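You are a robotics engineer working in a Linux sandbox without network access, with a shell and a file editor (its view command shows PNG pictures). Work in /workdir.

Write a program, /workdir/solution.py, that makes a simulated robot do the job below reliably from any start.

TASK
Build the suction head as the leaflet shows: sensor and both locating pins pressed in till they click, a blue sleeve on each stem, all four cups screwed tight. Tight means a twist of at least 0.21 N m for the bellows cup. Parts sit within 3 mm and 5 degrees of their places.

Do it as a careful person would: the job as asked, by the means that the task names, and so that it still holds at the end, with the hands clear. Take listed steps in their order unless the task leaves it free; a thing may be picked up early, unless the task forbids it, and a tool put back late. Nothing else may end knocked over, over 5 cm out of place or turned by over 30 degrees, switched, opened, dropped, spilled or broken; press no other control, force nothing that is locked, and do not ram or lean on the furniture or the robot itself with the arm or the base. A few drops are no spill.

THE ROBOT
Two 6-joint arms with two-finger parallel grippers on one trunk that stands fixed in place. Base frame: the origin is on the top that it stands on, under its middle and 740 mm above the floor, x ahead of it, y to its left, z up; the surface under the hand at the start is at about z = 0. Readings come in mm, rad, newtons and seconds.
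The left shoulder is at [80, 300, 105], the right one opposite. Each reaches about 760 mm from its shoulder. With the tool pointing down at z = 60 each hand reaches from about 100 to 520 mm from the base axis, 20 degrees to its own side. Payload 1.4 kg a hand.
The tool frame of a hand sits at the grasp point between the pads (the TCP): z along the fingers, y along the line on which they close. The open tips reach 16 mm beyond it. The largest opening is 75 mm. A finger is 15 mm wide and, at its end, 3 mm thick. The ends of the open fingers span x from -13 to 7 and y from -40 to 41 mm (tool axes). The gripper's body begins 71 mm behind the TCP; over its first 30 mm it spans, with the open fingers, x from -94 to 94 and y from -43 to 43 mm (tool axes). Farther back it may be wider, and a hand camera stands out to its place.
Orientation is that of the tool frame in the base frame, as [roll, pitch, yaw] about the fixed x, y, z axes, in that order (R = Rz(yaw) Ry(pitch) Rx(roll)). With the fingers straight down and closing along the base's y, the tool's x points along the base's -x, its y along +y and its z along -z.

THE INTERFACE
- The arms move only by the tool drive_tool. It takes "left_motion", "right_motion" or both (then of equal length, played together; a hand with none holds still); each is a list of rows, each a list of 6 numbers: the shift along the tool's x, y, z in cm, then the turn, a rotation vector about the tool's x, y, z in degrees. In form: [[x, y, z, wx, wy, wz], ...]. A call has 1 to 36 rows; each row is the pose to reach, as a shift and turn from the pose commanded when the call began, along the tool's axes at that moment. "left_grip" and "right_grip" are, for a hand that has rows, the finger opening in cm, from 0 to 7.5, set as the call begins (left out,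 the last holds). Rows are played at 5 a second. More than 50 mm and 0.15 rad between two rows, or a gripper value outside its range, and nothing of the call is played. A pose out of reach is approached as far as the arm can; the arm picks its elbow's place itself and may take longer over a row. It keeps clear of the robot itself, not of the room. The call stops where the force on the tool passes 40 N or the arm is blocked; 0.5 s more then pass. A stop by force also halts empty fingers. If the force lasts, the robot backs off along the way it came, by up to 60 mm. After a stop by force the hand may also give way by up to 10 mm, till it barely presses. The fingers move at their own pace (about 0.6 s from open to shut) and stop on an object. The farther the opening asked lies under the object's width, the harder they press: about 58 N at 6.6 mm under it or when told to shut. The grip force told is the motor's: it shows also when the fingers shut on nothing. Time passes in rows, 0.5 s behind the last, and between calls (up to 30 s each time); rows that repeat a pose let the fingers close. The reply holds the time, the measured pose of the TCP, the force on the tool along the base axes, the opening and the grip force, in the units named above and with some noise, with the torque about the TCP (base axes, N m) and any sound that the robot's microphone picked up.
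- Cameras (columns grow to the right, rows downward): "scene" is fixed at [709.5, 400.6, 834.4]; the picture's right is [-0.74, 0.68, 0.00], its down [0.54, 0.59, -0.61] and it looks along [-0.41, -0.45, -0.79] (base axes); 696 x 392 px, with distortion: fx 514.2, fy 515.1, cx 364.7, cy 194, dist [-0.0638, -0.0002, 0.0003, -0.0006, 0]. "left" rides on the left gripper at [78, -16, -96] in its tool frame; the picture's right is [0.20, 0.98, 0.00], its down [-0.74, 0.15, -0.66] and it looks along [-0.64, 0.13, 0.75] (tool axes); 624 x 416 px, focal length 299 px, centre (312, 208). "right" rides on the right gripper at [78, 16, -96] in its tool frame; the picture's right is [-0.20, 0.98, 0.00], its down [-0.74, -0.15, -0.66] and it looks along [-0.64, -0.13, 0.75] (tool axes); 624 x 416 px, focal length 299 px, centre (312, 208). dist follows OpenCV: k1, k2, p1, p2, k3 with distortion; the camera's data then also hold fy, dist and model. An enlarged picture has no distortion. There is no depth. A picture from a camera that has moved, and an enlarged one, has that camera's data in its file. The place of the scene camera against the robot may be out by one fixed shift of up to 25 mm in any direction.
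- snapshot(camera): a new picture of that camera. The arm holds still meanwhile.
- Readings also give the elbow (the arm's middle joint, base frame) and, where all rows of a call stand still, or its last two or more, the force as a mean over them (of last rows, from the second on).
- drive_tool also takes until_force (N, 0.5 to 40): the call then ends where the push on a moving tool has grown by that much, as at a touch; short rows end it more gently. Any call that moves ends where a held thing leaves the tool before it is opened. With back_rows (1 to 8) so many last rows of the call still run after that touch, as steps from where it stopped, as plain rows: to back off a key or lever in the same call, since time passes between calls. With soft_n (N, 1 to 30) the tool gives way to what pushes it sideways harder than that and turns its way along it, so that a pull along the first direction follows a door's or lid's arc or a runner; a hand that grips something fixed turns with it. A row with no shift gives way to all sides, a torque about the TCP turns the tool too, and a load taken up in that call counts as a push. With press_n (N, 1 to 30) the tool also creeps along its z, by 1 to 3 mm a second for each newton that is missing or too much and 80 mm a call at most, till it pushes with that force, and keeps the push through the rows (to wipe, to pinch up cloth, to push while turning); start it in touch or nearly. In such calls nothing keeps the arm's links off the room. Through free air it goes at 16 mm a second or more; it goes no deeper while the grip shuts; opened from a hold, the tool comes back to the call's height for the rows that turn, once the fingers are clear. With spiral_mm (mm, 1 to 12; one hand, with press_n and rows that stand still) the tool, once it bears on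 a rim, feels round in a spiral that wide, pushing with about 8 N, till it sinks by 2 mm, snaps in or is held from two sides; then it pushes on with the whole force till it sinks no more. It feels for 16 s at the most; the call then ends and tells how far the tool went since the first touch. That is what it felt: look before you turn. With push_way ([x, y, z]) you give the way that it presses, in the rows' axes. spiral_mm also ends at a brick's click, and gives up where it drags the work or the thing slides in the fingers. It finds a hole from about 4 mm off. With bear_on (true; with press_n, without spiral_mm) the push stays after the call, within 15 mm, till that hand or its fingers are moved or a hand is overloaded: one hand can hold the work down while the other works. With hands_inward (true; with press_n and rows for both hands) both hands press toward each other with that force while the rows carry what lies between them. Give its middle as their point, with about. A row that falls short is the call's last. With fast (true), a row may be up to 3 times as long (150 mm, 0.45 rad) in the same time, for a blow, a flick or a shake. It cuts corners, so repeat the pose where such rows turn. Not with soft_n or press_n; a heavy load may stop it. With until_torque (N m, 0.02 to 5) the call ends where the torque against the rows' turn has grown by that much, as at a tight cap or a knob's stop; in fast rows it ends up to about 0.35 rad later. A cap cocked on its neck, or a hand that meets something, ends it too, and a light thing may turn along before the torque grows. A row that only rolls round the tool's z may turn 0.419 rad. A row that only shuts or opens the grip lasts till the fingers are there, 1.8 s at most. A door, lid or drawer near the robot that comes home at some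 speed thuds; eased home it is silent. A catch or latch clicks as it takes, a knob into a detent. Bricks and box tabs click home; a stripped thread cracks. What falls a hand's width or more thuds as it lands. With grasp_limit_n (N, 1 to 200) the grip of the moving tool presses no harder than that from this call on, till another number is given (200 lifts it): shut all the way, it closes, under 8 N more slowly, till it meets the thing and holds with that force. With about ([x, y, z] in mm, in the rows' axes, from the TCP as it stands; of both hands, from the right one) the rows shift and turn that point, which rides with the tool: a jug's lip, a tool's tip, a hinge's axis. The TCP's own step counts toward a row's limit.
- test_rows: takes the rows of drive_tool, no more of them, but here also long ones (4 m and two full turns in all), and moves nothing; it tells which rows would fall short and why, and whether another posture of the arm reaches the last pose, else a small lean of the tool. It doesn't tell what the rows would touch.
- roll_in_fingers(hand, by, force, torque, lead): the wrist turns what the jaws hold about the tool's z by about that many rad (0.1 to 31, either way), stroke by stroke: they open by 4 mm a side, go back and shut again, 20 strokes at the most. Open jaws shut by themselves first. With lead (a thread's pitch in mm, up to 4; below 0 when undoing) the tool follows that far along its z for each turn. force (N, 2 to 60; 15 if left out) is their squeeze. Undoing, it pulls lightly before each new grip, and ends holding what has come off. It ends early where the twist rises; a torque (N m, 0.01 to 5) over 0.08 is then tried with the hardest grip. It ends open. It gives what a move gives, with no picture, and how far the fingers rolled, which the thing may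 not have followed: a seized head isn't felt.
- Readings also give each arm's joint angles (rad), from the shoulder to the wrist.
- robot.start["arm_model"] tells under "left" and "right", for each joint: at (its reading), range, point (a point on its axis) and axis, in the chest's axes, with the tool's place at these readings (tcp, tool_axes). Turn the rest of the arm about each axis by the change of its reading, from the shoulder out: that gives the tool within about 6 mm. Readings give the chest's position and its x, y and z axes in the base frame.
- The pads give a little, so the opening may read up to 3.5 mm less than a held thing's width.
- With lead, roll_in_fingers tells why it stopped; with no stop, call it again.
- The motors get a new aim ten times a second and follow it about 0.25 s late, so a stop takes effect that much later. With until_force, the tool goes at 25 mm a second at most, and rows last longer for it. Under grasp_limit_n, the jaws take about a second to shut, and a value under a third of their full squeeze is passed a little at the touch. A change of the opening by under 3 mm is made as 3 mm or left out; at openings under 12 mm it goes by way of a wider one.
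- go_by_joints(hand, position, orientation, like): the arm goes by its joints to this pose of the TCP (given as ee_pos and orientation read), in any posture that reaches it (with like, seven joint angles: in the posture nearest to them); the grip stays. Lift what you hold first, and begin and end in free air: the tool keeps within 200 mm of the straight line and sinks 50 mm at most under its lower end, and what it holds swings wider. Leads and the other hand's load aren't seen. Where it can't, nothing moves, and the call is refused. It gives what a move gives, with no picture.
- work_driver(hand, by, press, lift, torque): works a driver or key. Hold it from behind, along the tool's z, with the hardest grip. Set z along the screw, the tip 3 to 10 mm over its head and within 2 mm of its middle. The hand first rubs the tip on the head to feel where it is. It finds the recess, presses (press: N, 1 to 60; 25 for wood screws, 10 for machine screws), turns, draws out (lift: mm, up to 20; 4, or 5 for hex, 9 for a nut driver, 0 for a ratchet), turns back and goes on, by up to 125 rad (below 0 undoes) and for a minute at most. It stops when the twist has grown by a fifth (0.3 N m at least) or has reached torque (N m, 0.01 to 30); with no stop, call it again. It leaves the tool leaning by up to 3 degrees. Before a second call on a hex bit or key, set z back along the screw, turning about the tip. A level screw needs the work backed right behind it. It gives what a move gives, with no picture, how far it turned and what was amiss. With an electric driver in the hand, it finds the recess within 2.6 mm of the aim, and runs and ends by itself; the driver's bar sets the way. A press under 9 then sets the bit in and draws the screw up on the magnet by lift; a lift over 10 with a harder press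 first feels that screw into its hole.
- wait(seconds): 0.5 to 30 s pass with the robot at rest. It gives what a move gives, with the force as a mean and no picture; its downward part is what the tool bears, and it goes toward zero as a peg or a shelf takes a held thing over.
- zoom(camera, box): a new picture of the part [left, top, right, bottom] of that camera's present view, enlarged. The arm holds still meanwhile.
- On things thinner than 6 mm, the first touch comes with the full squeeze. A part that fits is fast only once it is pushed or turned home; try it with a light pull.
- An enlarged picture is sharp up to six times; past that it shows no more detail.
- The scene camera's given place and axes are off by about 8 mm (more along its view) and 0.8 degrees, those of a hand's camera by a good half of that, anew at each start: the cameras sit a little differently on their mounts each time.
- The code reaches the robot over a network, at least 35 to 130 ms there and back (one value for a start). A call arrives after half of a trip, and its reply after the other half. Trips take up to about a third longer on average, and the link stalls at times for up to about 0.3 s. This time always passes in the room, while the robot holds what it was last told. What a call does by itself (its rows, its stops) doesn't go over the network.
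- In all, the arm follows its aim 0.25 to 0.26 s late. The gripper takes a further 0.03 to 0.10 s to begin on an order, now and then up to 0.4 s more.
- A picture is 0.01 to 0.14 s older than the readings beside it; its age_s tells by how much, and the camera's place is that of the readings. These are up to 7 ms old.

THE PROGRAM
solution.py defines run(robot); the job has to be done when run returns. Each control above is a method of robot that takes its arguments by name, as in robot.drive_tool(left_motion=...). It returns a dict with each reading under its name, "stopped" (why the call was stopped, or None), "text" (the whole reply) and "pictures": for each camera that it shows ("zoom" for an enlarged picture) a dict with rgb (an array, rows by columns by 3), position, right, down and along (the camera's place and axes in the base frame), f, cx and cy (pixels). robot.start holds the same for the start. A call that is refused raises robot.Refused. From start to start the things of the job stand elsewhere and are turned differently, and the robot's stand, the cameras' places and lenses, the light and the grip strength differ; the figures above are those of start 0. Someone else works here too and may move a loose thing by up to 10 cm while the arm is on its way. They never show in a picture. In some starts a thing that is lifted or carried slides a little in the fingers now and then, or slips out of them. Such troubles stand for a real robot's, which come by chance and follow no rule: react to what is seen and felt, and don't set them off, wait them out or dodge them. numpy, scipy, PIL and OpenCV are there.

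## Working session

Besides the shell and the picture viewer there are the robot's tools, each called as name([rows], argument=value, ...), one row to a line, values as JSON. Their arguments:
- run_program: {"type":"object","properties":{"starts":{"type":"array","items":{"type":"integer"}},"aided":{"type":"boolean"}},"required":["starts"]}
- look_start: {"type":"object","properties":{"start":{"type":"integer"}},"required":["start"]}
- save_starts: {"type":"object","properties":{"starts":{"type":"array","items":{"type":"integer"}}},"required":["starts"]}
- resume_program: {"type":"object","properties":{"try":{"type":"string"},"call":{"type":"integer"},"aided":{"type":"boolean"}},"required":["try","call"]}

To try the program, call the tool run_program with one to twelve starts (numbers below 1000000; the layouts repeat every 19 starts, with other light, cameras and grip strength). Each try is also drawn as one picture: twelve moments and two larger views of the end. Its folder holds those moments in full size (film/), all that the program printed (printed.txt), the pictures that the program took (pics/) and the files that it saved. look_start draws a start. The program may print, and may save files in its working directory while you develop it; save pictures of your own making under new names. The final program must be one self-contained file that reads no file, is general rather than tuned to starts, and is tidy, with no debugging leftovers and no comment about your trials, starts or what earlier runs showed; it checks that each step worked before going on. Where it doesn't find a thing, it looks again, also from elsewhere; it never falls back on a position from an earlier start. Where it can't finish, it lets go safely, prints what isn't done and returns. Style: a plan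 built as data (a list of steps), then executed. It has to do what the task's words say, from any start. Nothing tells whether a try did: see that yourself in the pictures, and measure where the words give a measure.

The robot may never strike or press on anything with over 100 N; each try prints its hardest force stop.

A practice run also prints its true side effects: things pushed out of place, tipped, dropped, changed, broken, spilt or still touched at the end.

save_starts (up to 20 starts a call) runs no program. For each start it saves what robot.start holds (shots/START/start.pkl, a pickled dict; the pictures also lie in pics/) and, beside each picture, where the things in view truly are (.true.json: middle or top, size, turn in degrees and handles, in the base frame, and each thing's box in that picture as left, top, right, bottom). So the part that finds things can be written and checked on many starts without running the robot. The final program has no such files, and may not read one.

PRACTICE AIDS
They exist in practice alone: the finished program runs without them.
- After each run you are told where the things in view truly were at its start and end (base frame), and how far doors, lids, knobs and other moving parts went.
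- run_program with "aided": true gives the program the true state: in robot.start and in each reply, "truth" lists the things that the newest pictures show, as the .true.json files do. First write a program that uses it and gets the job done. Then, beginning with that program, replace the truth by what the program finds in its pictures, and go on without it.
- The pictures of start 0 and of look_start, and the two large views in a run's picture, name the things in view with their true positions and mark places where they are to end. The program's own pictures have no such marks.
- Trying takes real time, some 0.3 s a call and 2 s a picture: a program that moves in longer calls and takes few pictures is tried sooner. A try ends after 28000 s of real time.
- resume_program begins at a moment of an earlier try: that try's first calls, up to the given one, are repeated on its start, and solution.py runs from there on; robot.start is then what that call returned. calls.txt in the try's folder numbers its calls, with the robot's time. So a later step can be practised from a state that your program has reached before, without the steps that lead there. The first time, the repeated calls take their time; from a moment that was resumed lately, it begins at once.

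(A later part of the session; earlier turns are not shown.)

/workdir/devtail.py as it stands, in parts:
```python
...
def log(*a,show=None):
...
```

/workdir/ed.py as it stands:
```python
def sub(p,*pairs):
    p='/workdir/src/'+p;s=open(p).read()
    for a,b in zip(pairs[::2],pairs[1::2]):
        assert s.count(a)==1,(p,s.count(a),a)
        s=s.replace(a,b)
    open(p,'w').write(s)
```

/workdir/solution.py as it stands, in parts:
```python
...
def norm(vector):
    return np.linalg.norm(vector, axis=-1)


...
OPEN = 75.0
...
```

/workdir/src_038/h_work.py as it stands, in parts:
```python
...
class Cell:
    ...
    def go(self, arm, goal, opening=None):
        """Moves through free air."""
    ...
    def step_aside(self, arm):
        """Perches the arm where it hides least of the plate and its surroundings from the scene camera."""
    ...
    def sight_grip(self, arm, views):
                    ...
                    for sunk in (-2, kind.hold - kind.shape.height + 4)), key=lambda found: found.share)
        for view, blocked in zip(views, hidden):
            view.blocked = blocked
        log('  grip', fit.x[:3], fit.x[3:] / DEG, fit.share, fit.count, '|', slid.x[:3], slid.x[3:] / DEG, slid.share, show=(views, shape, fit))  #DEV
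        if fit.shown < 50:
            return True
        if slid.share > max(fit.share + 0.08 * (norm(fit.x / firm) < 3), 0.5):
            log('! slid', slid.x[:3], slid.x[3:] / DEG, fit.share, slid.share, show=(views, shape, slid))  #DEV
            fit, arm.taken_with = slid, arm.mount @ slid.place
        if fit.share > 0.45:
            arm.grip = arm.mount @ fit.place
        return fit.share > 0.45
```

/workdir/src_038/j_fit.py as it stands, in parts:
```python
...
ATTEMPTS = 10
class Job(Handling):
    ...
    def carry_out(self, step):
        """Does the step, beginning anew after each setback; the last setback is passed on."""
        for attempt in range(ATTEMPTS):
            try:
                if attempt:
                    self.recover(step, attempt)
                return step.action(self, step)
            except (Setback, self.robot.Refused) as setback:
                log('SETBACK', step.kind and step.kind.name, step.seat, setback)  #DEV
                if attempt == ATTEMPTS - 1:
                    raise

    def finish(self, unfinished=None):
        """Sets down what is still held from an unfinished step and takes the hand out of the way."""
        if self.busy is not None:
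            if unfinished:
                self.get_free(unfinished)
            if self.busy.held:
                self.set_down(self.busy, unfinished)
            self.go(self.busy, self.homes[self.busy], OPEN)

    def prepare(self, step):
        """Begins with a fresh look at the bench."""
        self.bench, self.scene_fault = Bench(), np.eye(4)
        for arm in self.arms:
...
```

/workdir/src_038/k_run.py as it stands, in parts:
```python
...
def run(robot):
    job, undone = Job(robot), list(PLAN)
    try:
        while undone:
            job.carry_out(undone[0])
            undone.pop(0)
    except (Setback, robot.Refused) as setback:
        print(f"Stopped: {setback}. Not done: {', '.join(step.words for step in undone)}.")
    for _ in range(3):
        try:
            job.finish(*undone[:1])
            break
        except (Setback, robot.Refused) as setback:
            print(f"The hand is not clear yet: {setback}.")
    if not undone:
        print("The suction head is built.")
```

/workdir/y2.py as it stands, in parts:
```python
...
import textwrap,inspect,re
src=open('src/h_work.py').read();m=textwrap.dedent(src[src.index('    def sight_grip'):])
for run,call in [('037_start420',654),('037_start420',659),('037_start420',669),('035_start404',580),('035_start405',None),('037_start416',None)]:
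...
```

```bash
cd /workdir && cat src/i_job.py
```

```text
# ---------------------------------------------------------------- taking parts and setting them down

@dataclass
class Grasp:
    """A way to hold a part where it rests: its pose in the tool's frame, and how it is turned on the bench.

    With a slant, the hand comes in from so far ahead and draws the part out that way.
    """
    arm: Arm
    part: Part
    grip: np.ndarray
    heading: float
    tip: float
    slant: float = 0.0
    opening: float = 0.0
    cost: float = 0.0

    def place(self):
        heading = self.part.heading + np.pi * (self.tip < 0) if self.part.lying else self.heading
        return self.part.kind.resting(self.part.spot, heading, self.tip)

    def aside(self):
        return self.slant * turn("z", self.heading)[:, 0]

    def tool(self, height=0.0):
        """The tool's pose at a height on its way to the part."""
        return shifted(self.place() @ inverse(self.grip), way_up(height, self.aside()))

    def clear(self):
        """How far the hand has to rise for its fingertips to be over the part."""
        return self.part.top + 6 - apply(self.tool(), (0, 0, Fingers.TIP))[2]

    def path(self):
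        """Postures from the grasp up to the one over it from which the part is measured; or None."""
        clear = self.clear()
        over = max(FLOOR + 14 + Fingers.TIP - self.tool()[2, 3], clear + 3)
        return self.arm.column(self.tool(), (0, clear / 2, clear, (clear + over) / 2, over), clear - 2, self.aside())

    def lifts_freely(self, obstacles):
        """Whether the part gets no nearer to anything on its way up than it is where it rests."""
        shape = self.part.kind.shape
        axis = apply(self.place(), np.linspace(0.6 * shape.radius, shape.height - 0.6 * shape.radius, 3)[:, None] * UP)
        ways = np.array([way_up(height, self.aside()) for height in range(0, 72, 4)])
        gaps = obstacles.distance(axis + ways[:, None], 40.0).min(1) - shape.radius
        return gaps.min() > min(gaps[0] - 0.5, 2)


def lean_of(grip):
    return np.arctan2(grip[2, 0], -grip[2, 2])


def tips_to_stand(kind, grip):
    """The angles by which a part held thus may be tipped when it is let go to stand on the table.

    A sleeve or a cup that is let go a little tipped falls into place.
    """
    balls, tips = hand_balls("left", kind.width + PLAY), [0, 10, -10, 18, -18] if kind in (SLEEVES, CUPS) else [0]
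    heights = [apply(kind.resting(np.zeros(3), 0, tip * DEG) @ inverse(grip), balls[:, :3])[:, 2] for tip in tips]
    return [tip * DEG for tip, height in zip(tips, heights) if (height - balls[:, 3]).min() > 1.5]


def strain(gap, posture):
    """How awkward a posture is that keeps this gap."""
    return 12 / max(gap, 0.5) + 10 * max(0.15 - leeway(posture), 0) + 0.15 * abs(posture[5])


def headings_at(arm, position, step):
    """Headings of the hand at a position, in the order in which a screw is turned in."""
    return bearing(position - BASES[arm.hand]) - np.arange(-132, 133, step) * DEG


def attitudes(arm, part, step):
    """The headings from which a part may be taken, each with the angle by which it is tipped that way."""
    if part.lying:
        return [(part.heading, part.tip), (part.heading + np.pi, -part.tip)]
    return [(heading, part.tip) for heading in headings_at(arm, part.spot, step)]


def rated(grasp, obstacles):
    """The grasp with the opening that suits it and its cost, or None if there is no room for it."""
    arm, part, path = grasp.arm, grasp.part, grasp.path()
    for play in (14, 8) if path is not None else ():
        gap = obstacles.clearance(arm, np.array(path), arm.carried(part.kind.width + play)).min()
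        if gap > 1.5 and grasp.lifts_freely(obstacles):
            blind = [not is_in_sight(arm, posture, part.middle, obstacles) for posture in (path[2], path[-1])]
            grasp.cost = strain(gap, path[0]) + 6 / play + 4 * blind[0] + 12 * blind[1] + 0.07 * abs(grasp.slant)
            grasp.opening = part.kind.width + play
            return grasp
    return None


class Handling(Cell):
    """Choosing parts, taking them and setting them down."""

    def seat_path(self, arm, step, grip, heading):
        """Postures with a part held thus at home, over its seat, and well clear of it; or None."""
        kind = step.kind
        tool = pose(apply(self.bench.plate, (*step.seat, kind.home)), turn("z", heading)) @ inverse(grip)
        rise = kind.mouth - kind.home + HOVER + 6
        return arm.column(tool, (0, rise, rise + 22), straight=rise)

    def seat_strains(self, arm, step, grip, headings):
        """How awkward it is at each heading to fit a part held thus; infinite where it can't be done."""
        kind, obstacles = step.kind, self.obstacles(arm, step.seat)
        foot = apply(self.bench.plate, (*step.seat, kind.mouth + HOVER + 3))
        balls, strains = arm.carried(kind.width + PLAY), []
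        for heading in headings:
            path = self.seat_path(arm, step, grip, heading)
            gap = -1 if path is None else obstacles.clearance(arm, np.array(path), balls[balls[:, 3] > 2.5]).min()
            blind = gap > 3 and not is_in_sight(arm, path[1], foot, obstacles)
            strains.append(strain(gap, path[1]) + 2 * blind if gap > 3 else np.inf)
        return np.array(strains)

    def best_heading(self, arm, step, grip, least_steps=0):
        """The cost of fitting a part held thus, the heading to do it at, and how far the hand can turn from it."""
        headings = headings_at(arm, apply(self.bench.plate, (*step.seat, 0)), 8)
        strains = self.seat_strains(arm, step, grip, headings)
        if step.kind is not CUPS:
            return strains.min(), headings[strains.argmin()], 0.0
        spans = [(first, last) for first, last in itertools.product(range(len(headings)), repeat=2)
                 if least_steps <= last - first <= 18]
        costs = [strains[first:last + 1].max() + 30 / max(last - first, 3) for first, last in spans]
        first, last = spans[int(np.argmin(costs))]
        return min(costs), headings[first], headings[first] - headings[last]

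    def fitting_costs(self, step):
        """A function that gives the cost of fitting the step's part with an arm and a lean."""
        @functools.lru_cache(None)
        def cost(arm, lean):
            grip = grip_for(step.kind, lean)
            regrips = 1 if tips_to_stand(step.kind, grip) else 2
            fitting = min(self.best_heading(arm, step, grip)[0], regrips * REGRIP_COST)
            return fitting + 10 * abs(wrapped(lean)) + 4 * (not arm.sightings)

        return cost

    def choices(self, parts, arms, fitting, thorough=False):
        """Grasps on the parts, the best first; they may call for setting the part down.

        A thorough choice has more headings and slanted ways, and leaves out no costly ones.
        """
        options = []
        for arm, part in itertools.product(arms, parts):
            if norm((part.spot - BASES[arm.hand])[:2]) > 720 or arm in part.barred:
                continue
            obstacles = self.obstacles(arm, part)
            slants = (0, 18, -18, 36, -36) if thorough and part.slot is None else (0,)
            for lean, (heading, tip) in itertools.product(LEANS, attitudes(arm, part, 6 if thorough else 12)):
                least = fitting(arm, lean + tip) + sum(3 + 5 * (np.cos(heading - other) > 0.9) for other in part.tried)
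                if thorough or least < min((option.cost for option in options), default=np.inf):
                    grasps = (Grasp(arm, part, grip_for(part.kind, lean + tip), heading, tip, s) for s in slants)
                    for grasp in filter(None, (rated(grasp, obstacles) for grasp in grasps)):
                        grasp.cost += least
                        options.append(grasp)
                        if grasp.cost < least + 3:
                            break
        return sorted(options, key=lambda grasp: grasp.cost)

    def choose(self, step):
        """The best grasp for the step, or None. A part that lies on the plate comes first."""
        parts, fitting = self.bench.parts_of(step.kind), self.fitting_costs(step)
        for group in ([part for part in parts if part.spot[2] > 30], parts):
            options = self.choices(group, self.arms, fitting)
            if not options or options[0].cost > 13:
                options = self.choices(group, self.arms, fitting, thorough=True)
            if options:
                return options[0]
        return None

    def choose_after_search(self, step):
        """Like choose, after a closer look at the parts whose places are in doubt and a search for lacking ones."""
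        for part in self.bench.parts_of(step.kind):
            if part.doubt > 2 and part in self.bench.parts:
                self.confirm(part)
        grasp = self.choose(step)
        while grasp is None and self.find_another(step.kind, self.bench.plate[:3, 3]):
            grasp = self.choose(step)
        return grasp

    def fetch(self, step):
        """The arm that holds a part for the step in a way that lets it be fitted."""
        for _ in range(4):
            if not (self.busy and self.busy.held):
                self.survey_from_above()
                grasp = self.choose(step) or self.choose_after_search(step)
                if grasp is None:
                    self.bench.forget_doubtful()
                    raise Setback(f"no {step.kind.name} is to be found within reach")
                self.take(self.approach(step, grasp))
            if self.best_heading(self.busy, step, self.busy.grip)[0] < np.inf:
                return self.busy
            self.set_down(self.busy, step)
        raise Setback(f"the {step.kind.name} cannot be held so as to fit it")

    def approach(self, step, grasp):
        """Measures the part from above; returns this grasp, or a better one for the part as it then is known."""
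        arm, part, name = grasp.arm, grasp.part, grasp.part.kind.name
        log(name, arm.hand, part.spot.round(), 'lean', round(lean_of(grasp.grip) / DEG), 'tip', round(grasp.tip / DEG), 'slant', grasp.slant, 'heading', round(grasp.heading / DEG), 'cost', grasp.cost)  #DEV
        part.tried += (grasp.heading,)
        try:
            self.calibrate(arm)
        except Setback:
            part.barred += (arm,)
            raise
        self.go(arm, self.free_path(grasp)[-1], grasp.opening)
        if not self.sight_part(arm, part) and not (part in self.bench.parts and self.sight_part(arm, part)):
            if not (part in self.bench.parts and self.confirm(part)):
                self.find_another(part.kind, part.spot)
            raise Setback(f"the {name} is not as it was")
        if self.is_feasible(grasp):
            return grasp
        for grasp in filter(self.is_feasible, self.choices([part], [arm], self.fitting_costs(step), True)[:150]):
            log('! other grasp', round(lean_of(grasp.grip) / DEG), 'heading', round(grasp.heading / DEG), 'slant', grasp.slant, 'cost', grasp.cost)  #DEV
            self.go(arm, grasp.path()[-1], grasp.opening)
            return grasp
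        part.barred += (arm,)
        raise Setback(f"the {arm.hand} hand cannot get at the {name}")

    def is_free(self, grasp):
        arm, path = grasp.arm, grasp.path()
        obstacles = self.obstacles(arm, grasp.part)
        return (path is not None and grasp.lifts_freely(obstacles)
                and obstacles.clearance(arm, np.array(path), arm.carried(grasp.opening)).min() > 0.5)

    def is_feasible(self, grasp):
        """Whether the grasp's path is free, also of the robot's body if the hand is a little off."""
        if not self.is_free(grasp):
            return False
        arm = grasp.arm
        near = [arm.posture_for(shifted(grasp.tool(), 4 * turn("z", k * np.pi / 2)[:, 0] - 3 * UP)) for k in range(4)]
        return arm.is_let_through(grasp.path()[::-1] + [posture for posture in near if posture is not None])

    def free_path(self, grasp):
        """The grasp's path, if it is still free as the bench is known now."""
        if not self.is_free(grasp):
            raise Setback(f"the way to the {grasp.part.kind.name}'s place is not free")
        return grasp.path()

    def poise(self, grasp):
        """Corrects the hand's place until the open fingers stand just over the part."""
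        arm, part = grasp.arm, grasp.part
        arm.follow(self.free_path(grasp)[:1:-1], step=8)
        for attempt in range(5):
            self.free_path(grasp)
            arm.ease_onto(grasp.tool(grasp.clear() - 2))
            if is_in_sight(arm, arm.posture, part.middle, self.obstacles(arm, part)) and not self.sight_part(arm, part):
                raise Setback(f"the {part.kind.name} is no longer under the fingers")
            log('  poised', (arm.tool - grasp.tool(grasp.clear() - 2))[:3, 3])  #DEV
            if norm((grasp.tool(grasp.clear() - 2) - arm.tool)[:2, 3]) < 1.5 + 0.4 * attempt:
                return
        raise Setback(f"the hand does not come to rest over the {part.kind.name}")

    def take(self, grasp):
        """Comes down round the part, grips it and lifts it."""
        arm, part, name = grasp.arm, grasp.part, grasp.part.kind.name
        self.poise(grasp)
        path = self.free_path(grasp)
        try:
            arm.follow([arm.reach(grasp.tool(height)) for height in np.linspace(grasp.clear() - 6, 0, 7)], step=6)
            log('  down', (arm.tool - grasp.tool())[:3, 3], arm.force)  #DEV
            if 4.5 < (arm.tool - grasp.tool())[2, 3] < 12:
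                arm.follow(path[:1], step=3, push=0.5 * (path[0] - arm.posture))
                log('  down', (arm.tool - grasp.tool())[:3, 3], arm.force)  #DEV
            if (arm.tool - grasp.tool())[2, 3] > 6.5:
                raise Setback(f"the fingers do not get down round the {name}")
            arm.set_fingers(0)
            log('  closed', arm.width, arm.force)  #DEV
            if not arm.holds(part.kind):
                arm.set_fingers(grasp.opening)
                raise Setback(f"the fingers did not close on the {name}")
            grip = inverse(arm.tool) @ grasp.place()
            arm.held, arm.grip = part, shifted(grip, (0, -apply(grip, UP * part.kind.hold)[1], 0))
            arm.taken_with = arm.grip
            self.bench.parts.remove(part)
            self.bench.ground.append(part.spot[:2])
        finally:
            if grasp.slant:
                arm.follow(path[1:-1], step=8)
        self.rise(arm)

    def free_spots(self, arm):
        """Places on the table with room round them, those in easy reach of both this arm and the plate first."""
        bench = self.bench
        fitter = min(BASES.values(), key=lambda base: norm(bench.plate[:3, 3] - base))
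        table = cv2.convexHull(np.float32(bench.ground + [bench.plate[:2, 3]] + [p.spot[:2] for p in bench.parts]))
        spots = apply(bench.plate, patch(360, 210, -PLATE_TOP, 40))
        room = self.obstacles(arm).distance(spots + 25 * UP, 110.0)
        inside = np.array([cv2.pointPolygonTest(table, tuple(spot[:2]), True) for spot in spots])
        cost = np.abs(norm(spots - fitter) - 370) + 0.3 * norm(spots - BASES[arm.hand]) - 2 * room
        used = norm(spots[:, None, :2] - bench.ground[-3:]).min(1) < 15
        return [spots[k] for k in cost.argsort() if room[k] > 45 and inside[k] > 0 and not used[k]]

    def ways_to_set_down(self, arm):
        """Gives grasps that set the held part on the table, upright if it can be, the easiest of each spot first."""
        kind, lean, obstacles = arm.held.kind, lean_of(arm.grip), self.obstacles(arm)
        flat = [np.sign(lean) * tip * DEG for tip in (90, 74, 106) if abs(lean) > 40 * DEG]
        for tip, spot in itertools.product(tips_to_stand(kind, arm.grip) + flat, self.free_spots(arm)[:24]):
            options, lying = [], tip in flat
            for heading in headings_at(arm, spot, 12):
                part = Part(kind, spot, 4.0, heading + np.pi * (tip < 0), lying * np.pi / 2)
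                options.append(rated(Grasp(arm, part, arm.grip, heading, tip), obstacles))
            yield from sorted(filter(None, options), key=lambda grasp: grasp.cost)[:None if lying else 1]

    def way_to_set_down(self, arm, step):
        """The first way after which the part can be taken with a better grip for the step, or else the best."""
        fitting, ways = self.fitting_costs(step), []
        wanted = max(fitting(arm, lean_of(arm.grip)) - 8, REGRIP_COST)
        for grasp in filter(self.is_feasible, itertools.islice(self.ways_to_set_down(arm), 150)):
            again = self.choices([grasp.part], self.arms, fitting)
            ways.append((again[0].cost if again else np.inf, grasp))
            if ways[-1][0] < wanted:
                break
        if not ways:
            raise Setback(f"there is no place to set the {step.kind.name} down")
        return min(ways, key=lambda way: way[0])[1]

    def set_down(self, arm, step):
        """Sets the held part on the table, so that it can be taken anew for the step."""
        grasp = self.way_to_set_down(arm, step)
        log('! set down', grasp.part.spot, 'heading', round(grasp.heading / DEG), 'tip', round(grasp.tip / DEG))  #DEV
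        self.go(arm, grasp.path()[-1])
        views = self.hand_views(arm, apply(arm.tool @ arm.grip, arm.held.kind.shape.hull()), 35)
        self.survey_by_hand(arm, views[0])
        self.sight_grip(arm, views)
        grasp.grip = arm.grip
        self.free_path(grasp)
        goal = pose(grasp.place()[:3, 3])
        with suppress(Stop):  # a part that hangs lower than is known touches down early
            arm.ease_onto(grasp.tool(8))
            self.lower(arm, goal, 0.5, force=2.5)
        if arm.is_empty or self.depth(arm, goal) < -8 and arm.force[2] < 5:
            raise Setback(f"the {grasp.part.kind.name} does not get down to the table")
        self.let_go(arm, grasp.part.kind)
        self.bench.parts.append(grasp.part)
        self.rise(arm)

    def depth(self, arm, mouth):
        """How far the foot of the held part is under a pose."""
        return -(inverse(mouth) @ arm.tool @ arm.grip)[2, 3]

    def lower(self, arm, mouth, depth, force=0.0, aside=np.zeros(3)):
        """Leads the part's foot so deep under the pose and so far aside, and bears on it with a force."""
        down = -mouth[:3, 2]
        way = down * (depth - self.depth(arm, mouth)) + aside
        path = [arm.reach(shifted(arm.tool, way * share)) for share in np.linspace(0, 1, 2 + int(norm(way) / 6))[1:]]
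        arm.follow(path, step=3, push=arm.lead_for(arm.grip[:3, 3], down * force + 1.5 * unit(aside)))
        log('  lowered', depth, force, (inverse(mouth) @ arm.tool @ arm.grip)[:3, 3], (inverse(mouth) @ arm.tool @ arm.grip)[:2, 2] / DEG, arm.force, arm.heard)  #DEV

    def let_go(self, arm, kind):
        arm.relax()
        arm.set_fingers(kind.width + PLAY)
        arm.held = None
```

```bash
cd /workdir && for r in runs/037_start* runs/038_start*; do echo "$r: $(grep -c '! slid' $r/log.txt) slid, $(grep -c '! missed' $r/log.txt) missed, $(grep -c SETBACK $r/log.txt) setbacks, $(grep -c '! set down' $r/log.txt) setdown"; done; grep -h 'SETBACK\|! slid\|lost' runs/037_start*/log.txt runs/038_start*/log.txt | cut -c1-220; cat build.py dv.py
```

```text
runs/037_start409: 1 slid, 0 missed, 1 setbacks, 0 setdown
runs/037_start410: 0 slid, 0 missed, 0 setbacks, 0 setdown
runs/037_start411: 0 slid, 0 missed, 0 setbacks, 0 setdown
runs/037_start412: 1 slid, 0 missed, 2 setbacks, 0 setdown
runs/037_start413: 2 slid, 0 missed, 0 setbacks, 0 setdown
runs/037_start414: 0 slid, 0 missed, 0 setbacks, 0 setdown
runs/037_start415: 0 slid, 0 missed, 0 setbacks, 0 setdown
runs/037_start416: 1 slid, 0 missed, 1 setbacks, 0 setdown
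runs/037_start417: 2 slid, 0 missed, 0 setbacks, 0 setdown
runs/037_start418: 0 slid, 1 missed, 0 setbacks, 1 setdown
runs/037_start419: 0 slid, 0 missed, 0 setbacks, 0 setdown
runs/037_start420: 5 slid, 0 missed, 5 setbacks, 2 setdown
runs/038_start421: 1 slid, 0 missed, 1 setbacks, 0 setdown
runs/038_start422: 1 slid, 0 missed, 1 setbacks, 1 setdown
runs/038_start423: 0 slid, 0 missed, 0 setbacks, 0 setdown
runs/038_start424: 2 slid, 0 missed, 1 setbacks, 0 setdown
runs/038_start425: 0 slid, 0 missed, 1 setbacks, 0 setdown
runs/038_start426: 2 slid, 0 missed, 0 setbacks, 0 setdown
runs/038_start427: 0 slid, 0 missed, 1 setbacks, 0 setdown
runs/038_start428: 0 slid, 0 missed, 0 setbacks, 0 setdown
runs/038_start429: 1 slid, 0 missed, 1 setbacks, 0 setdown
runs/038_start430: 2 slid, 0 missed, 1 setbacks, 0 setdown
runs/038_start431: 1 slid, 0 missed, 1 setbacks, 0 setdown
runs/038_start432: 0 slid, 1 missed, 0 setbacks, 0 setdown
[493] ! slid [ 0.48 -0.07 -0.53] [0.75 0.18] 0.76 0.78 #132
[569] SETBACK cup (68, 36) the cup is not as it was
[50] ! slid [ 0.79 -0.25 -1.03] [-0.21 -2.64] 0.69 0.72 #17
[65] SETBACK sensor (0, 0) the right arm stopped: stopped in row 3 (right hand): the arm was blocked; the commanded pose is now the measured one
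[561] SETBACK cup (68, -36) the cup is no longer under the fingers
[50] ! slid [ 0.07 -0.16 -0.39] [0.67 0.71] 0.58 0.61 #19
[342] ! slid [ 0.19  0.05 -0.24] [-0.66 -0.01] 0.83 0.84 #118
[496] SETBACK cup (-68, 36) a pose is out of reach
[583] ! slid [ 0.77  0.09 -6.57] [-0.25 -4.28] 0.32 0.76 #172
[98] ! slid [ 1.05  0.28 -0.49] [-0.61  0.85] 0.56 0.58 #41
[208] ! slid [-0.54  0.16  0.36] [-0.58 -0.16] 0.73 0.77 #88
[42] ! slid [ 1.17 -0.42 -0.19] [-0.58  0.58] 0.61 0.62 #14
[131] ! slid [-1.03  0.1   1.29] [-0.32  0.93] 0.63 0.73 #48
[154] SETBACK locating pin (0, 42) the locating pin is not home on its seat
[570] ! slid [-0.07  0.25 -1.74] [-0.54 -2.64] 0.36 0.79 #158
[656] SETBACK cup (68, 36) the cup is not made out in the fingers
[661] SETBACK cup (68, 36) the cup is not made out in the fingers
[666] SETBACK cup (68, 36) the cup is not made out in the fingers
[749] SETBACK cup (68, 36) the right arm stopped: stopped in row 10 (right hand): the held thing left the tool; the commanded pose is now the measured one
[750] lost 0.00 [-279.97   27.25   92.19] : thud
[793] ! slid [-1.37  0.27 -1.87] [-0.48  0.09] 0.53 0.58 #207
[797] ! slid [ 1.21 -0.1   0.58] [-0.34 -2.36] 0.66 0.80 #210
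[135] ! slid [-0.23 -0.03 -0.49] [0.52 0.39] 0.80 0.81 #46
[162] SETBACK sleeve (-68, -36) the sleeve is no longer under the fingers
[201] SETBACK locating pin (0, 42) the right arm stopped: stopped in row 7 (right hand): the held thing left the tool; the commanded pose is now the measured one
[202] lost 0.00 [236.61  63.54  -3.62] 
[403] ! slid [-1.73 -0.03  0.31] [0.26 0.48] 0.88 0.89 #130
[104] ! slid [-0.8   0.09  0.76] [-0.74  0.2 ] 0.74 0.74 #36
[172] SETBACK sleeve (-68, -36) the sleeve is no longer under the fingers
[424] ! slid [-0.42  0.08  2.14] [-0.16 -1.  ] 0.75 0.76 #123
[485] SETBACK cup (68, -36) the way to the cup's place is not free
[42] ! slid [ 0.75 -0.44 -0.99] [0.49 0.07] 0.66 0.69 #14
[281] ! slid [-0.32 -0.22 -1.69] [-0.27  1.03] 0.96 0.96 #99
[484] SETBACK cup (68, -36) the cup is no longer under the fingers
[67] SETBACK sensor (0, 0) the sensor is not as it was
[622] ! slid [ 0.65 -0.07 -1.23] [-0.89 -0.24] 0.69 0.78 #171
[42] ! slid [-0.13 -0.26  0.43] [ 0.11 -2.68] 0.61 0.70 #15
[78] SETBACK locating pin (0, -42) the way to the locating pin's place is not free
[305] ! slid [-2.15 -0.37  0.9 ] [ 0.6  -2.72] 0.91 0.99 #102
[421] SETBACK cup (-68, 36) the cup is not as it was
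[529] ! slid [ 2.74 -0.01 -0.37] [ 0.18 -0.35] 0.80 0.81 #149
import glob,sys
src=''.join(open(f).read() for f in sorted(glob.glob('/workdir/src/*.py')))
if sys.argv[1:]==['final']: src=''.join(l for l in src.splitlines(True) if '#DEV' not in l)
else: src+=open('/workdir/devtail.py').read()+''.join(open(f).read() for f in sys.argv[1:])
open('/workdir/solution.py','w').write(src)
run=spied(run)
QUIET[0]=True
```

```bash
cd /workdir && cat src/g_arm.py
```

```text
# ---------------------------------------------------------------- one arm

FRICTION = np.array([3.0, 10.5, 9.5, 6.0, 5.0, 6.5]) / 1000
STIFFNESS = np.array([80.0, 80.0, 80.0, 10.0, 10.0, 10.0])
OPEN = 75.0
# What calibration finds: the joints' offsets, the tool's residual pose, and how the whole arm is
# shifted and turned about the place that its TCP has in the reference posture.
REFERENCE = np.array([0, 0.44, 1.35, 1.35, 0, 0])
FAULTS_EXPECTED = np.array([[0, 0.019, 0, 0, 0, 0], [0, 0, -3, 0, -0.007, 0], [0, 0, 1, -0.002, -0.02, 0]])
FAULTS_SPREAD = np.array([[0.007, 0.008, 0.01, 0.045, 0.04, 0.04], [0.6, 0.6, 1.2, 0.004, 0.004, 0.004],
                          [1.5, 1.5, 1.5, 0.005, 0.006, 0.006]])


def frames_for(hand, faults):
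    """The poses that go before and behind the arm's ideal one to give the tool's true pose."""
    end = small_pose(faults[1])
    ideal, faulty = tool_of(hand, REFERENCE), tool_of(hand, REFERENCE + faults[0]) @ end
    return pose(ideal[:3, 3]) @ small_pose(faults[2]) @ pose(-faulty[:3, 3]), end


def way_up(height, aside):
    """A shift to this height, which goes all the way aside in its first 12 mm."""
    return UP * height + np.multiply(aside, min(height / 12, 1))


class Arm:
    """An arm with soft joints. Its postures and poses are true ones: readings plus calibration."""

    def __init__(self, robot, hand):
        self.robot, self.hand = robot, hand
        self.forget_calibration()
        self.heard = ""
        self.take_readings(robot.start)
        self.aim, self.opening = self.read, OPEN
        self.told_mount = inverse(tool_of(hand, self.read)) @ View(robot.start["pictures"][hand]).told
        self.mount, self.mount_fits = self.told_mount, []
        self.held = self.grip = self.taken_with = None

    def forget_calibration(self):
        self.faults, self.sightings = FAULTS_EXPECTED, []
        self.stand, self.end = frames_for(self.hand, self.faults)

    def take_readings(self, reply):
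        axes = Rotation.from_euler("xyz", reply[self.hand + "_orientation"]).as_matrix()
        self.read = posture_of(self.hand, pose(reply[self.hand + "_ee_pos"], axes))
        self.width = reply[self.hand + "_width"]
        self.force = np.array(reply[self.hand + "_contact_force"])
        self.torque = np.array(reply[self.hand + "_wrist_torque"])
        self.heard += reply["text"].partition("heard")[2].split("\n")[0]

    @property
    def posture(self):
        return self.read + self.faults[0]

    @property
    def tool(self):
        return self.tool_in(self.posture)

    def tool_in(self, posture):
        return self.stand @ tool_of(self.hand, posture) @ self.end

    def posture_for(self, tool, tipping=0.0):
        """The posture for the tool's pose, tipped outward by up to so much if need be; or None."""
        axis = unit(np.cross(tool[:3, 3] - BASES[self.hand], UP))
        for angle in np.arange(0, tipping + 1e-6, 2 * DEG):
            tipped = pose(tool[:3, 3], cv2.Rodrigues(axis * angle)[0] @ tool[:3, :3])
            posture = posture_of(self.hand, inverse(self.stand) @ tipped @ inverse(self.end))
            if posture is not None and leeway(posture - self.faults[0]) > 0.03:
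                return posture
        return None

    def reach(self, tool):
        """The posture for a pose that has to be reached."""
        posture = self.posture_for(tool)
        if posture is None:
            raise Setback("a pose is out of reach")
        return posture

    def column(self, tool, heights, straight=0.0, aside=(0, 0, 0)):
        """Postures with the tool raised by these heights, unturned up to straight; or None."""
        postures = []
        for height in heights:
            tipping = 0.5 * DEG * max(height - straight, 0)
            postures.append(self.posture_for(shifted(tool, way_up(height, aside)), tipping))
            if postures[-1] is None:
                return None
        return postures

    def carried(self, opening, kind=None, grip=None):
        """Balls that fill the hand and what it holds."""
        balls = hand_balls(self.hand, opening)
        if kind is not None:
            radius = kind.shape.radius
            axis = np.linspace(0.7 * radius, kind.shape.height - 0.7 * radius, 4)[:, None] * UP
            balls = np.vstack([balls, np.c_[apply(grip, axis), np.full(4, radius)]])
        return np.c_[apply(self.end, balls[:, :3]), balls[:, 3]]

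    def fill(self, postures, carried):
        """Centres and radii of the balls that fill the arm in each posture."""
        centres, radii = arm_balls(self.hand, postures, carried)
        return apply(self.stand, centres), radii

    def balls(self, posture=None):
        """Balls that fill the whole arm in a posture, or as it stands."""
        centres, radii = self.fill(self.posture if posture is None else posture, self.carried(self.width))
        return np.vstack([np.c_[centres[0], radii], [(*BASES[self.hand][:2], 30, 50)]])

    # -- moving

    def rows_to(self, aims):
        back = inverse(tool_of(self.hand, self.aim))
        return [(six_of(back @ tool_of(self.hand, aim)) / np.repeat([10, DEG], 3)).round(4).tolist() for aim in aims]

    def is_let_through(self, path):
        """Whether the robot, which keeps clear of its own body, would let the arm follow the postures."""
        lead_in = np.linspace(self.posture, path[0], 9)[1:]
        text = self.robot.test_rows(**{self.hand + "_motion": self.rows_to([*lead_in, *path] - self.faults[0])})["text"]
        short = re.findall(r"\d+", text.partition("fall short:")[2].partition("(")[0])
        return all(int(row) <= len(lead_in) for row in short)

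    def drive(self, aims, opening=None, **options):
        """Commands the joints through these readings, one row each."""
        while len(aims):
            rows = list(itertools.takewhile(lambda row: norm(row[3:]) < 160, self.rows_to(aims[:36])))
            order = {self.hand + "_motion": rows}
            if opening is not None:
                self.opening, order[self.hand + "_grip"], opening = opening, float(opening) / 10, None
            reply = self.robot.drive_tool(**order, **options)
            self.take_readings(reply)
            self.aim, aims = aims[len(rows) - 1], aims[len(rows):]
            if reply["stopped"]:
                self.aim = self.read + self.lead_for((0, 0, 0), -self.force, -self.torque)
                raise Stop(f"the {self.hand} arm stopped: {reply['stopped']}")

    def follow(self, path, step=24.0, opening=None, push=None, **options):
        """Leads the joints along the postures, each ahead by its friction.

        A push is a further lead of the joints, built up on the way; with one, the hand may be held back.
        """
        start = before = turning = self.posture
        slack = np.clip(self.aim - self.read, -FRICTION, FRICTION)
        lead, aims, way = self.aim - self.read - slack, [], np.sign(slack)
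        for goal in path:
            count = int(max(travel(before, goal) / step, np.abs(goal - before).sum() / 0.13)) + 1
            for posture in np.linspace(before, goal, count + 1)[1:]:
                moving = np.abs(posture - before) > 2e-5
                turning = np.where(moving & (np.sign(posture - before) != way), before, turning)
                way = np.where(moving, np.sign(posture - before), way)
                slack = np.clip(slack + 60 * (posture - before), -FRICTION, FRICTION)
                aims.append(posture - self.faults[0] + slack)
                before = posture
        aims = np.array(aims) + np.linspace(lead, np.zeros(6) if push is None else push, len(aims) + 1)[1:]
        aims = np.clip(aims, LOWEST + [0, 0, -0.05, 0.004, 0.004, 0.004], HIGHEST - 0.004)
        self.drive(self.in_rows(aims) + [aims[-1]], opening, **options)
        if push is None and norm(self.force) > 12 and norm((self.tool - self.tool_in(path[-1]))[:3, 3]) > 8:
            raise Stop(f"something holds the {self.hand} hand back")
        if push is None:
            sliding = ((self.posture - turning) * way > 1e-3) & ((self.posture != start) | (turning != start))
            self.aim = self.read + np.where(sliding, way * FRICTION, np.clip(self.aim - self.read, -FRICTION, FRICTION))

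    def in_rows(self, aims, step=45.0):
        """The aims, with more between them where one row would be too long."""
        rows = [self.aim]
        for aim in aims:
            change = six_of(inverse(tool_of(self.hand, rows[-1])) @ tool_of(self.hand, aim))
            count = int(max(norm(change[:3]) / step, norm(change[3:]) / 0.14)) + 1
            rows += list(np.linspace(rows[-1], aim, count + 1)[1:])
        return rows[1:]

    def relax(self):
        """Stops bearing on anything."""
        self.follow([self.posture])

    def set_fingers(self, opening):
        self.drive([self.aim] * 3, opening)
        if opening:
            self.aim = self.read + np.clip(self.aim - self.read, -FRICTION, FRICTION)

    @property
    def is_empty(self):
        return self.opening > 0 or self.width < 5

    def holds(self, kind):
        """Whether the fingers are shut on something as wide as a part of this kind."""
        return self.opening == 0 and abs(self.width + 1.4 - kind.width) < 2.2

    def lead_for(self, point, force=(0, 0, 0), torque=(0, 0, 0)):
        """How far the joints have to be led to bear on a point of the tool with a force and a torque."""
        tool = self.tool

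        def motion(posture):
            moved = self.tool_in(posture)
            return np.r_[apply(moved, point) / 1000, six_of(moved @ inverse(tool))[3:]]

        return np.r_[force, torque] @ jacobian(motion, self.posture)[1] / STIFFNESS

    def ease_onto(self, tool):
        """Comes down to the pose so that every joint arrives as it moves when the tool goes on down."""
        ends = self.column(tool, (0, 6))
        if ends is None:
            raise Setback("a pose is out of reach")
        goal, way = ends[0], ends[0] - ends[1]
        lead_in = np.where(way >= 0, 1, -1) * np.maximum(np.abs(way), 2.5 / LEVERS)
        self.follow([goal - lead_in, goal - 0.5 * lead_in], step=5)
        self.follow([goal], step=3)

    # -- looking

    def look(self, box=None):
        """The hand camera's picture, or an enlargement of a box of it."""
        view = View(picture_from(self.robot, self.hand, box))
        if box is None and len(self.mount_fits) < 3 and self.width > OPEN - 1:
            self.find_mount(view)
        view.camera = self.tool @ self.mount
        for hull in Fingers(self.width).hulls():
            view.block(apply(self.tool, hull), view.f / 150)
        return view

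    def find_mount(self, view):
        """Finds how the camera sits on the hand from where it shows the open fingers."""
        fit = find_edges([view], Fingers(OPEN), lambda x: inverse(self.told_mount @ small_pose(x)), np.zeros(6),
                         np.array([3, 3, 5, 0.006, 0.006, 0.006]), grid((9, 1), (9, 1), (12, 4), 0, 0, 0))
        if fit.share > 0.7:
            self.mount_fits.append(fit.x)
            self.mount = self.told_mount @ small_pose(np.median(self.mount_fits, 0))

    def calibrate(self, plate, spread):
        """Fits the arm's faults and the plate's place to all sightings of the plate; returns that place."""
        def misfit(x):
            stand, end = frames_for(self.hand, x[:18].reshape(3, 6))
            cameras = stand @ links(self.hand, reads + x[:6])[-1] @ end @ self.mount
            errors = inverse(plate @ flat_pose(*x[18:])) @ cameras @ seen
            gaps = np.c_[errors[:, :3, 3] / 0.6, Rotation.from_matrix(errors[:, :3, :3]).as_rotvec() / 0.004]
            return np.r_[(gaps * trust).ravel(),
                         (x - np.r_[FAULTS_EXPECTED.ravel(), 0, 0, 0]) / np.r_[FAULTS_SPREAD.ravel(), spread]]

        reads, seen = (np.array(column) for column in zip(*self.sightings))
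        x, trust = np.r_[self.faults.ravel(), 0, 0, 0], np.ones((len(reads), 1))
        for _ in range(6):
            gaps, slope = jacobian(misfit, x, 1e-6)
            x = x - np.linalg.lstsq(slope, gaps, rcond=None)[0]
            left = misfit(x)[:-len(x)].reshape(-1, 6) / trust
            trust = (1 + np.mean(left ** 2, 1, keepdims=True) / 4) ** -0.4
        self.faults = x[:18].reshape(3, 6)
        self.stand, self.end = frames_for(self.hand, self.faults)
        DUMP['sightings', self.hand] = (list(self.sightings), self.mount, plate @ flat_pose(*x[18:]))  #DEV
        return plate @ flat_pose(*x[18:])
```

```bash
cd /workdir && python - <<'E'
import ed
ed.sub('src/j_fit.py',
'''                log('SETBACK', step.kind and step.kind.name, step.seat, setback)  #DEV
                if attempt == ATTEMPTS - 1:
                    raise
''',
'''                log('SETBACK', step.kind and step.kind.name, step.seat, setback)  #DEV
                if attempt == ATTEMPTS - 1:
                    raise
                print(f"Trying again to {step.words}: {setback}.")
''',
'''            self.go(self.busy, self.homes[self.busy], OPEN)

''',
'''            self.go(self.busy, self.homes[self.busy], OPEN)
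            if not unfinished:
                self.step_aside(self.busy)

''')
ed.sub('src/h_work.py',
'''            fit, arm.taken_with = slid, arm.mount @ slid.place
''',
'''            if norm(slid.x[:3]) > 3:
                print(f"The {kind.name} has slid by {norm(slid.x[:3]):.0f} mm in the fingers.")
            fit, arm.taken_with = slid, arm.mount @ slid.place
''')
ed.sub('src/k_run.py',
'''    except (Setback, robot.Refused) as setback:
        print(f"Stopped: {setback}. Not done:''',
'''    except Exception as fault:  # whatever ends the work, the hand still has to let go and get clear
        print(f"Stopped: {fault}. Not done:''')
E
python build.py final && python lint.py && tail -22 solution.py
```

```text
undefined []
unused ['run']
unknown attrs []
lines 2427 long 0
         Step("press the sensor in", Job.press_in, SENSORS, (0, 0))]
        + [Step(f"press locating pin {n} in", Job.press_in, PINS, seat) for n, seat in enumerate(PIN_PLACES, 1)]
        + [Step(f"slide sleeve {n} on", Job.slide_on, SLEEVES, seat) for n, seat in enumerate(STEM_PLACES, 1)]
        + [Step(f"screw cup {n} tight", Job.screw_on, CUPS, seat) for n, seat in enumerate(STEM_PLACES, 1)])


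def run(robot):
    job, undone = Job(robot), list(PLAN)
    try:
        while undone:
            job.carry_out(undone[0])
            undone.pop(0)
    except (Setback, robot.Refused) as setback:
        print(f"Stopped: {setback}. Not done: {', '.join(step.words for step in undone)}.")
    for _ in range(3):
        try:
            job.finish(*undone[:1])
            break
        except (Setback, robot.Refused) as setback:
            print(f"The hand is not clear yet: {setback}.")
    if not undone:
        print("The suction head is built.")Traceback (most recent call last):
  File "<stdin>", line 2, in <module>
  File "/workdir/ed.py", line 2, in sub
    p='/workdir/src/'+p;s=open(p).read()
                          ~~~~^^^
FileNotFoundError: [Errno 2] No such file or directory: '/workdir/src/src/j_fit.py'
```

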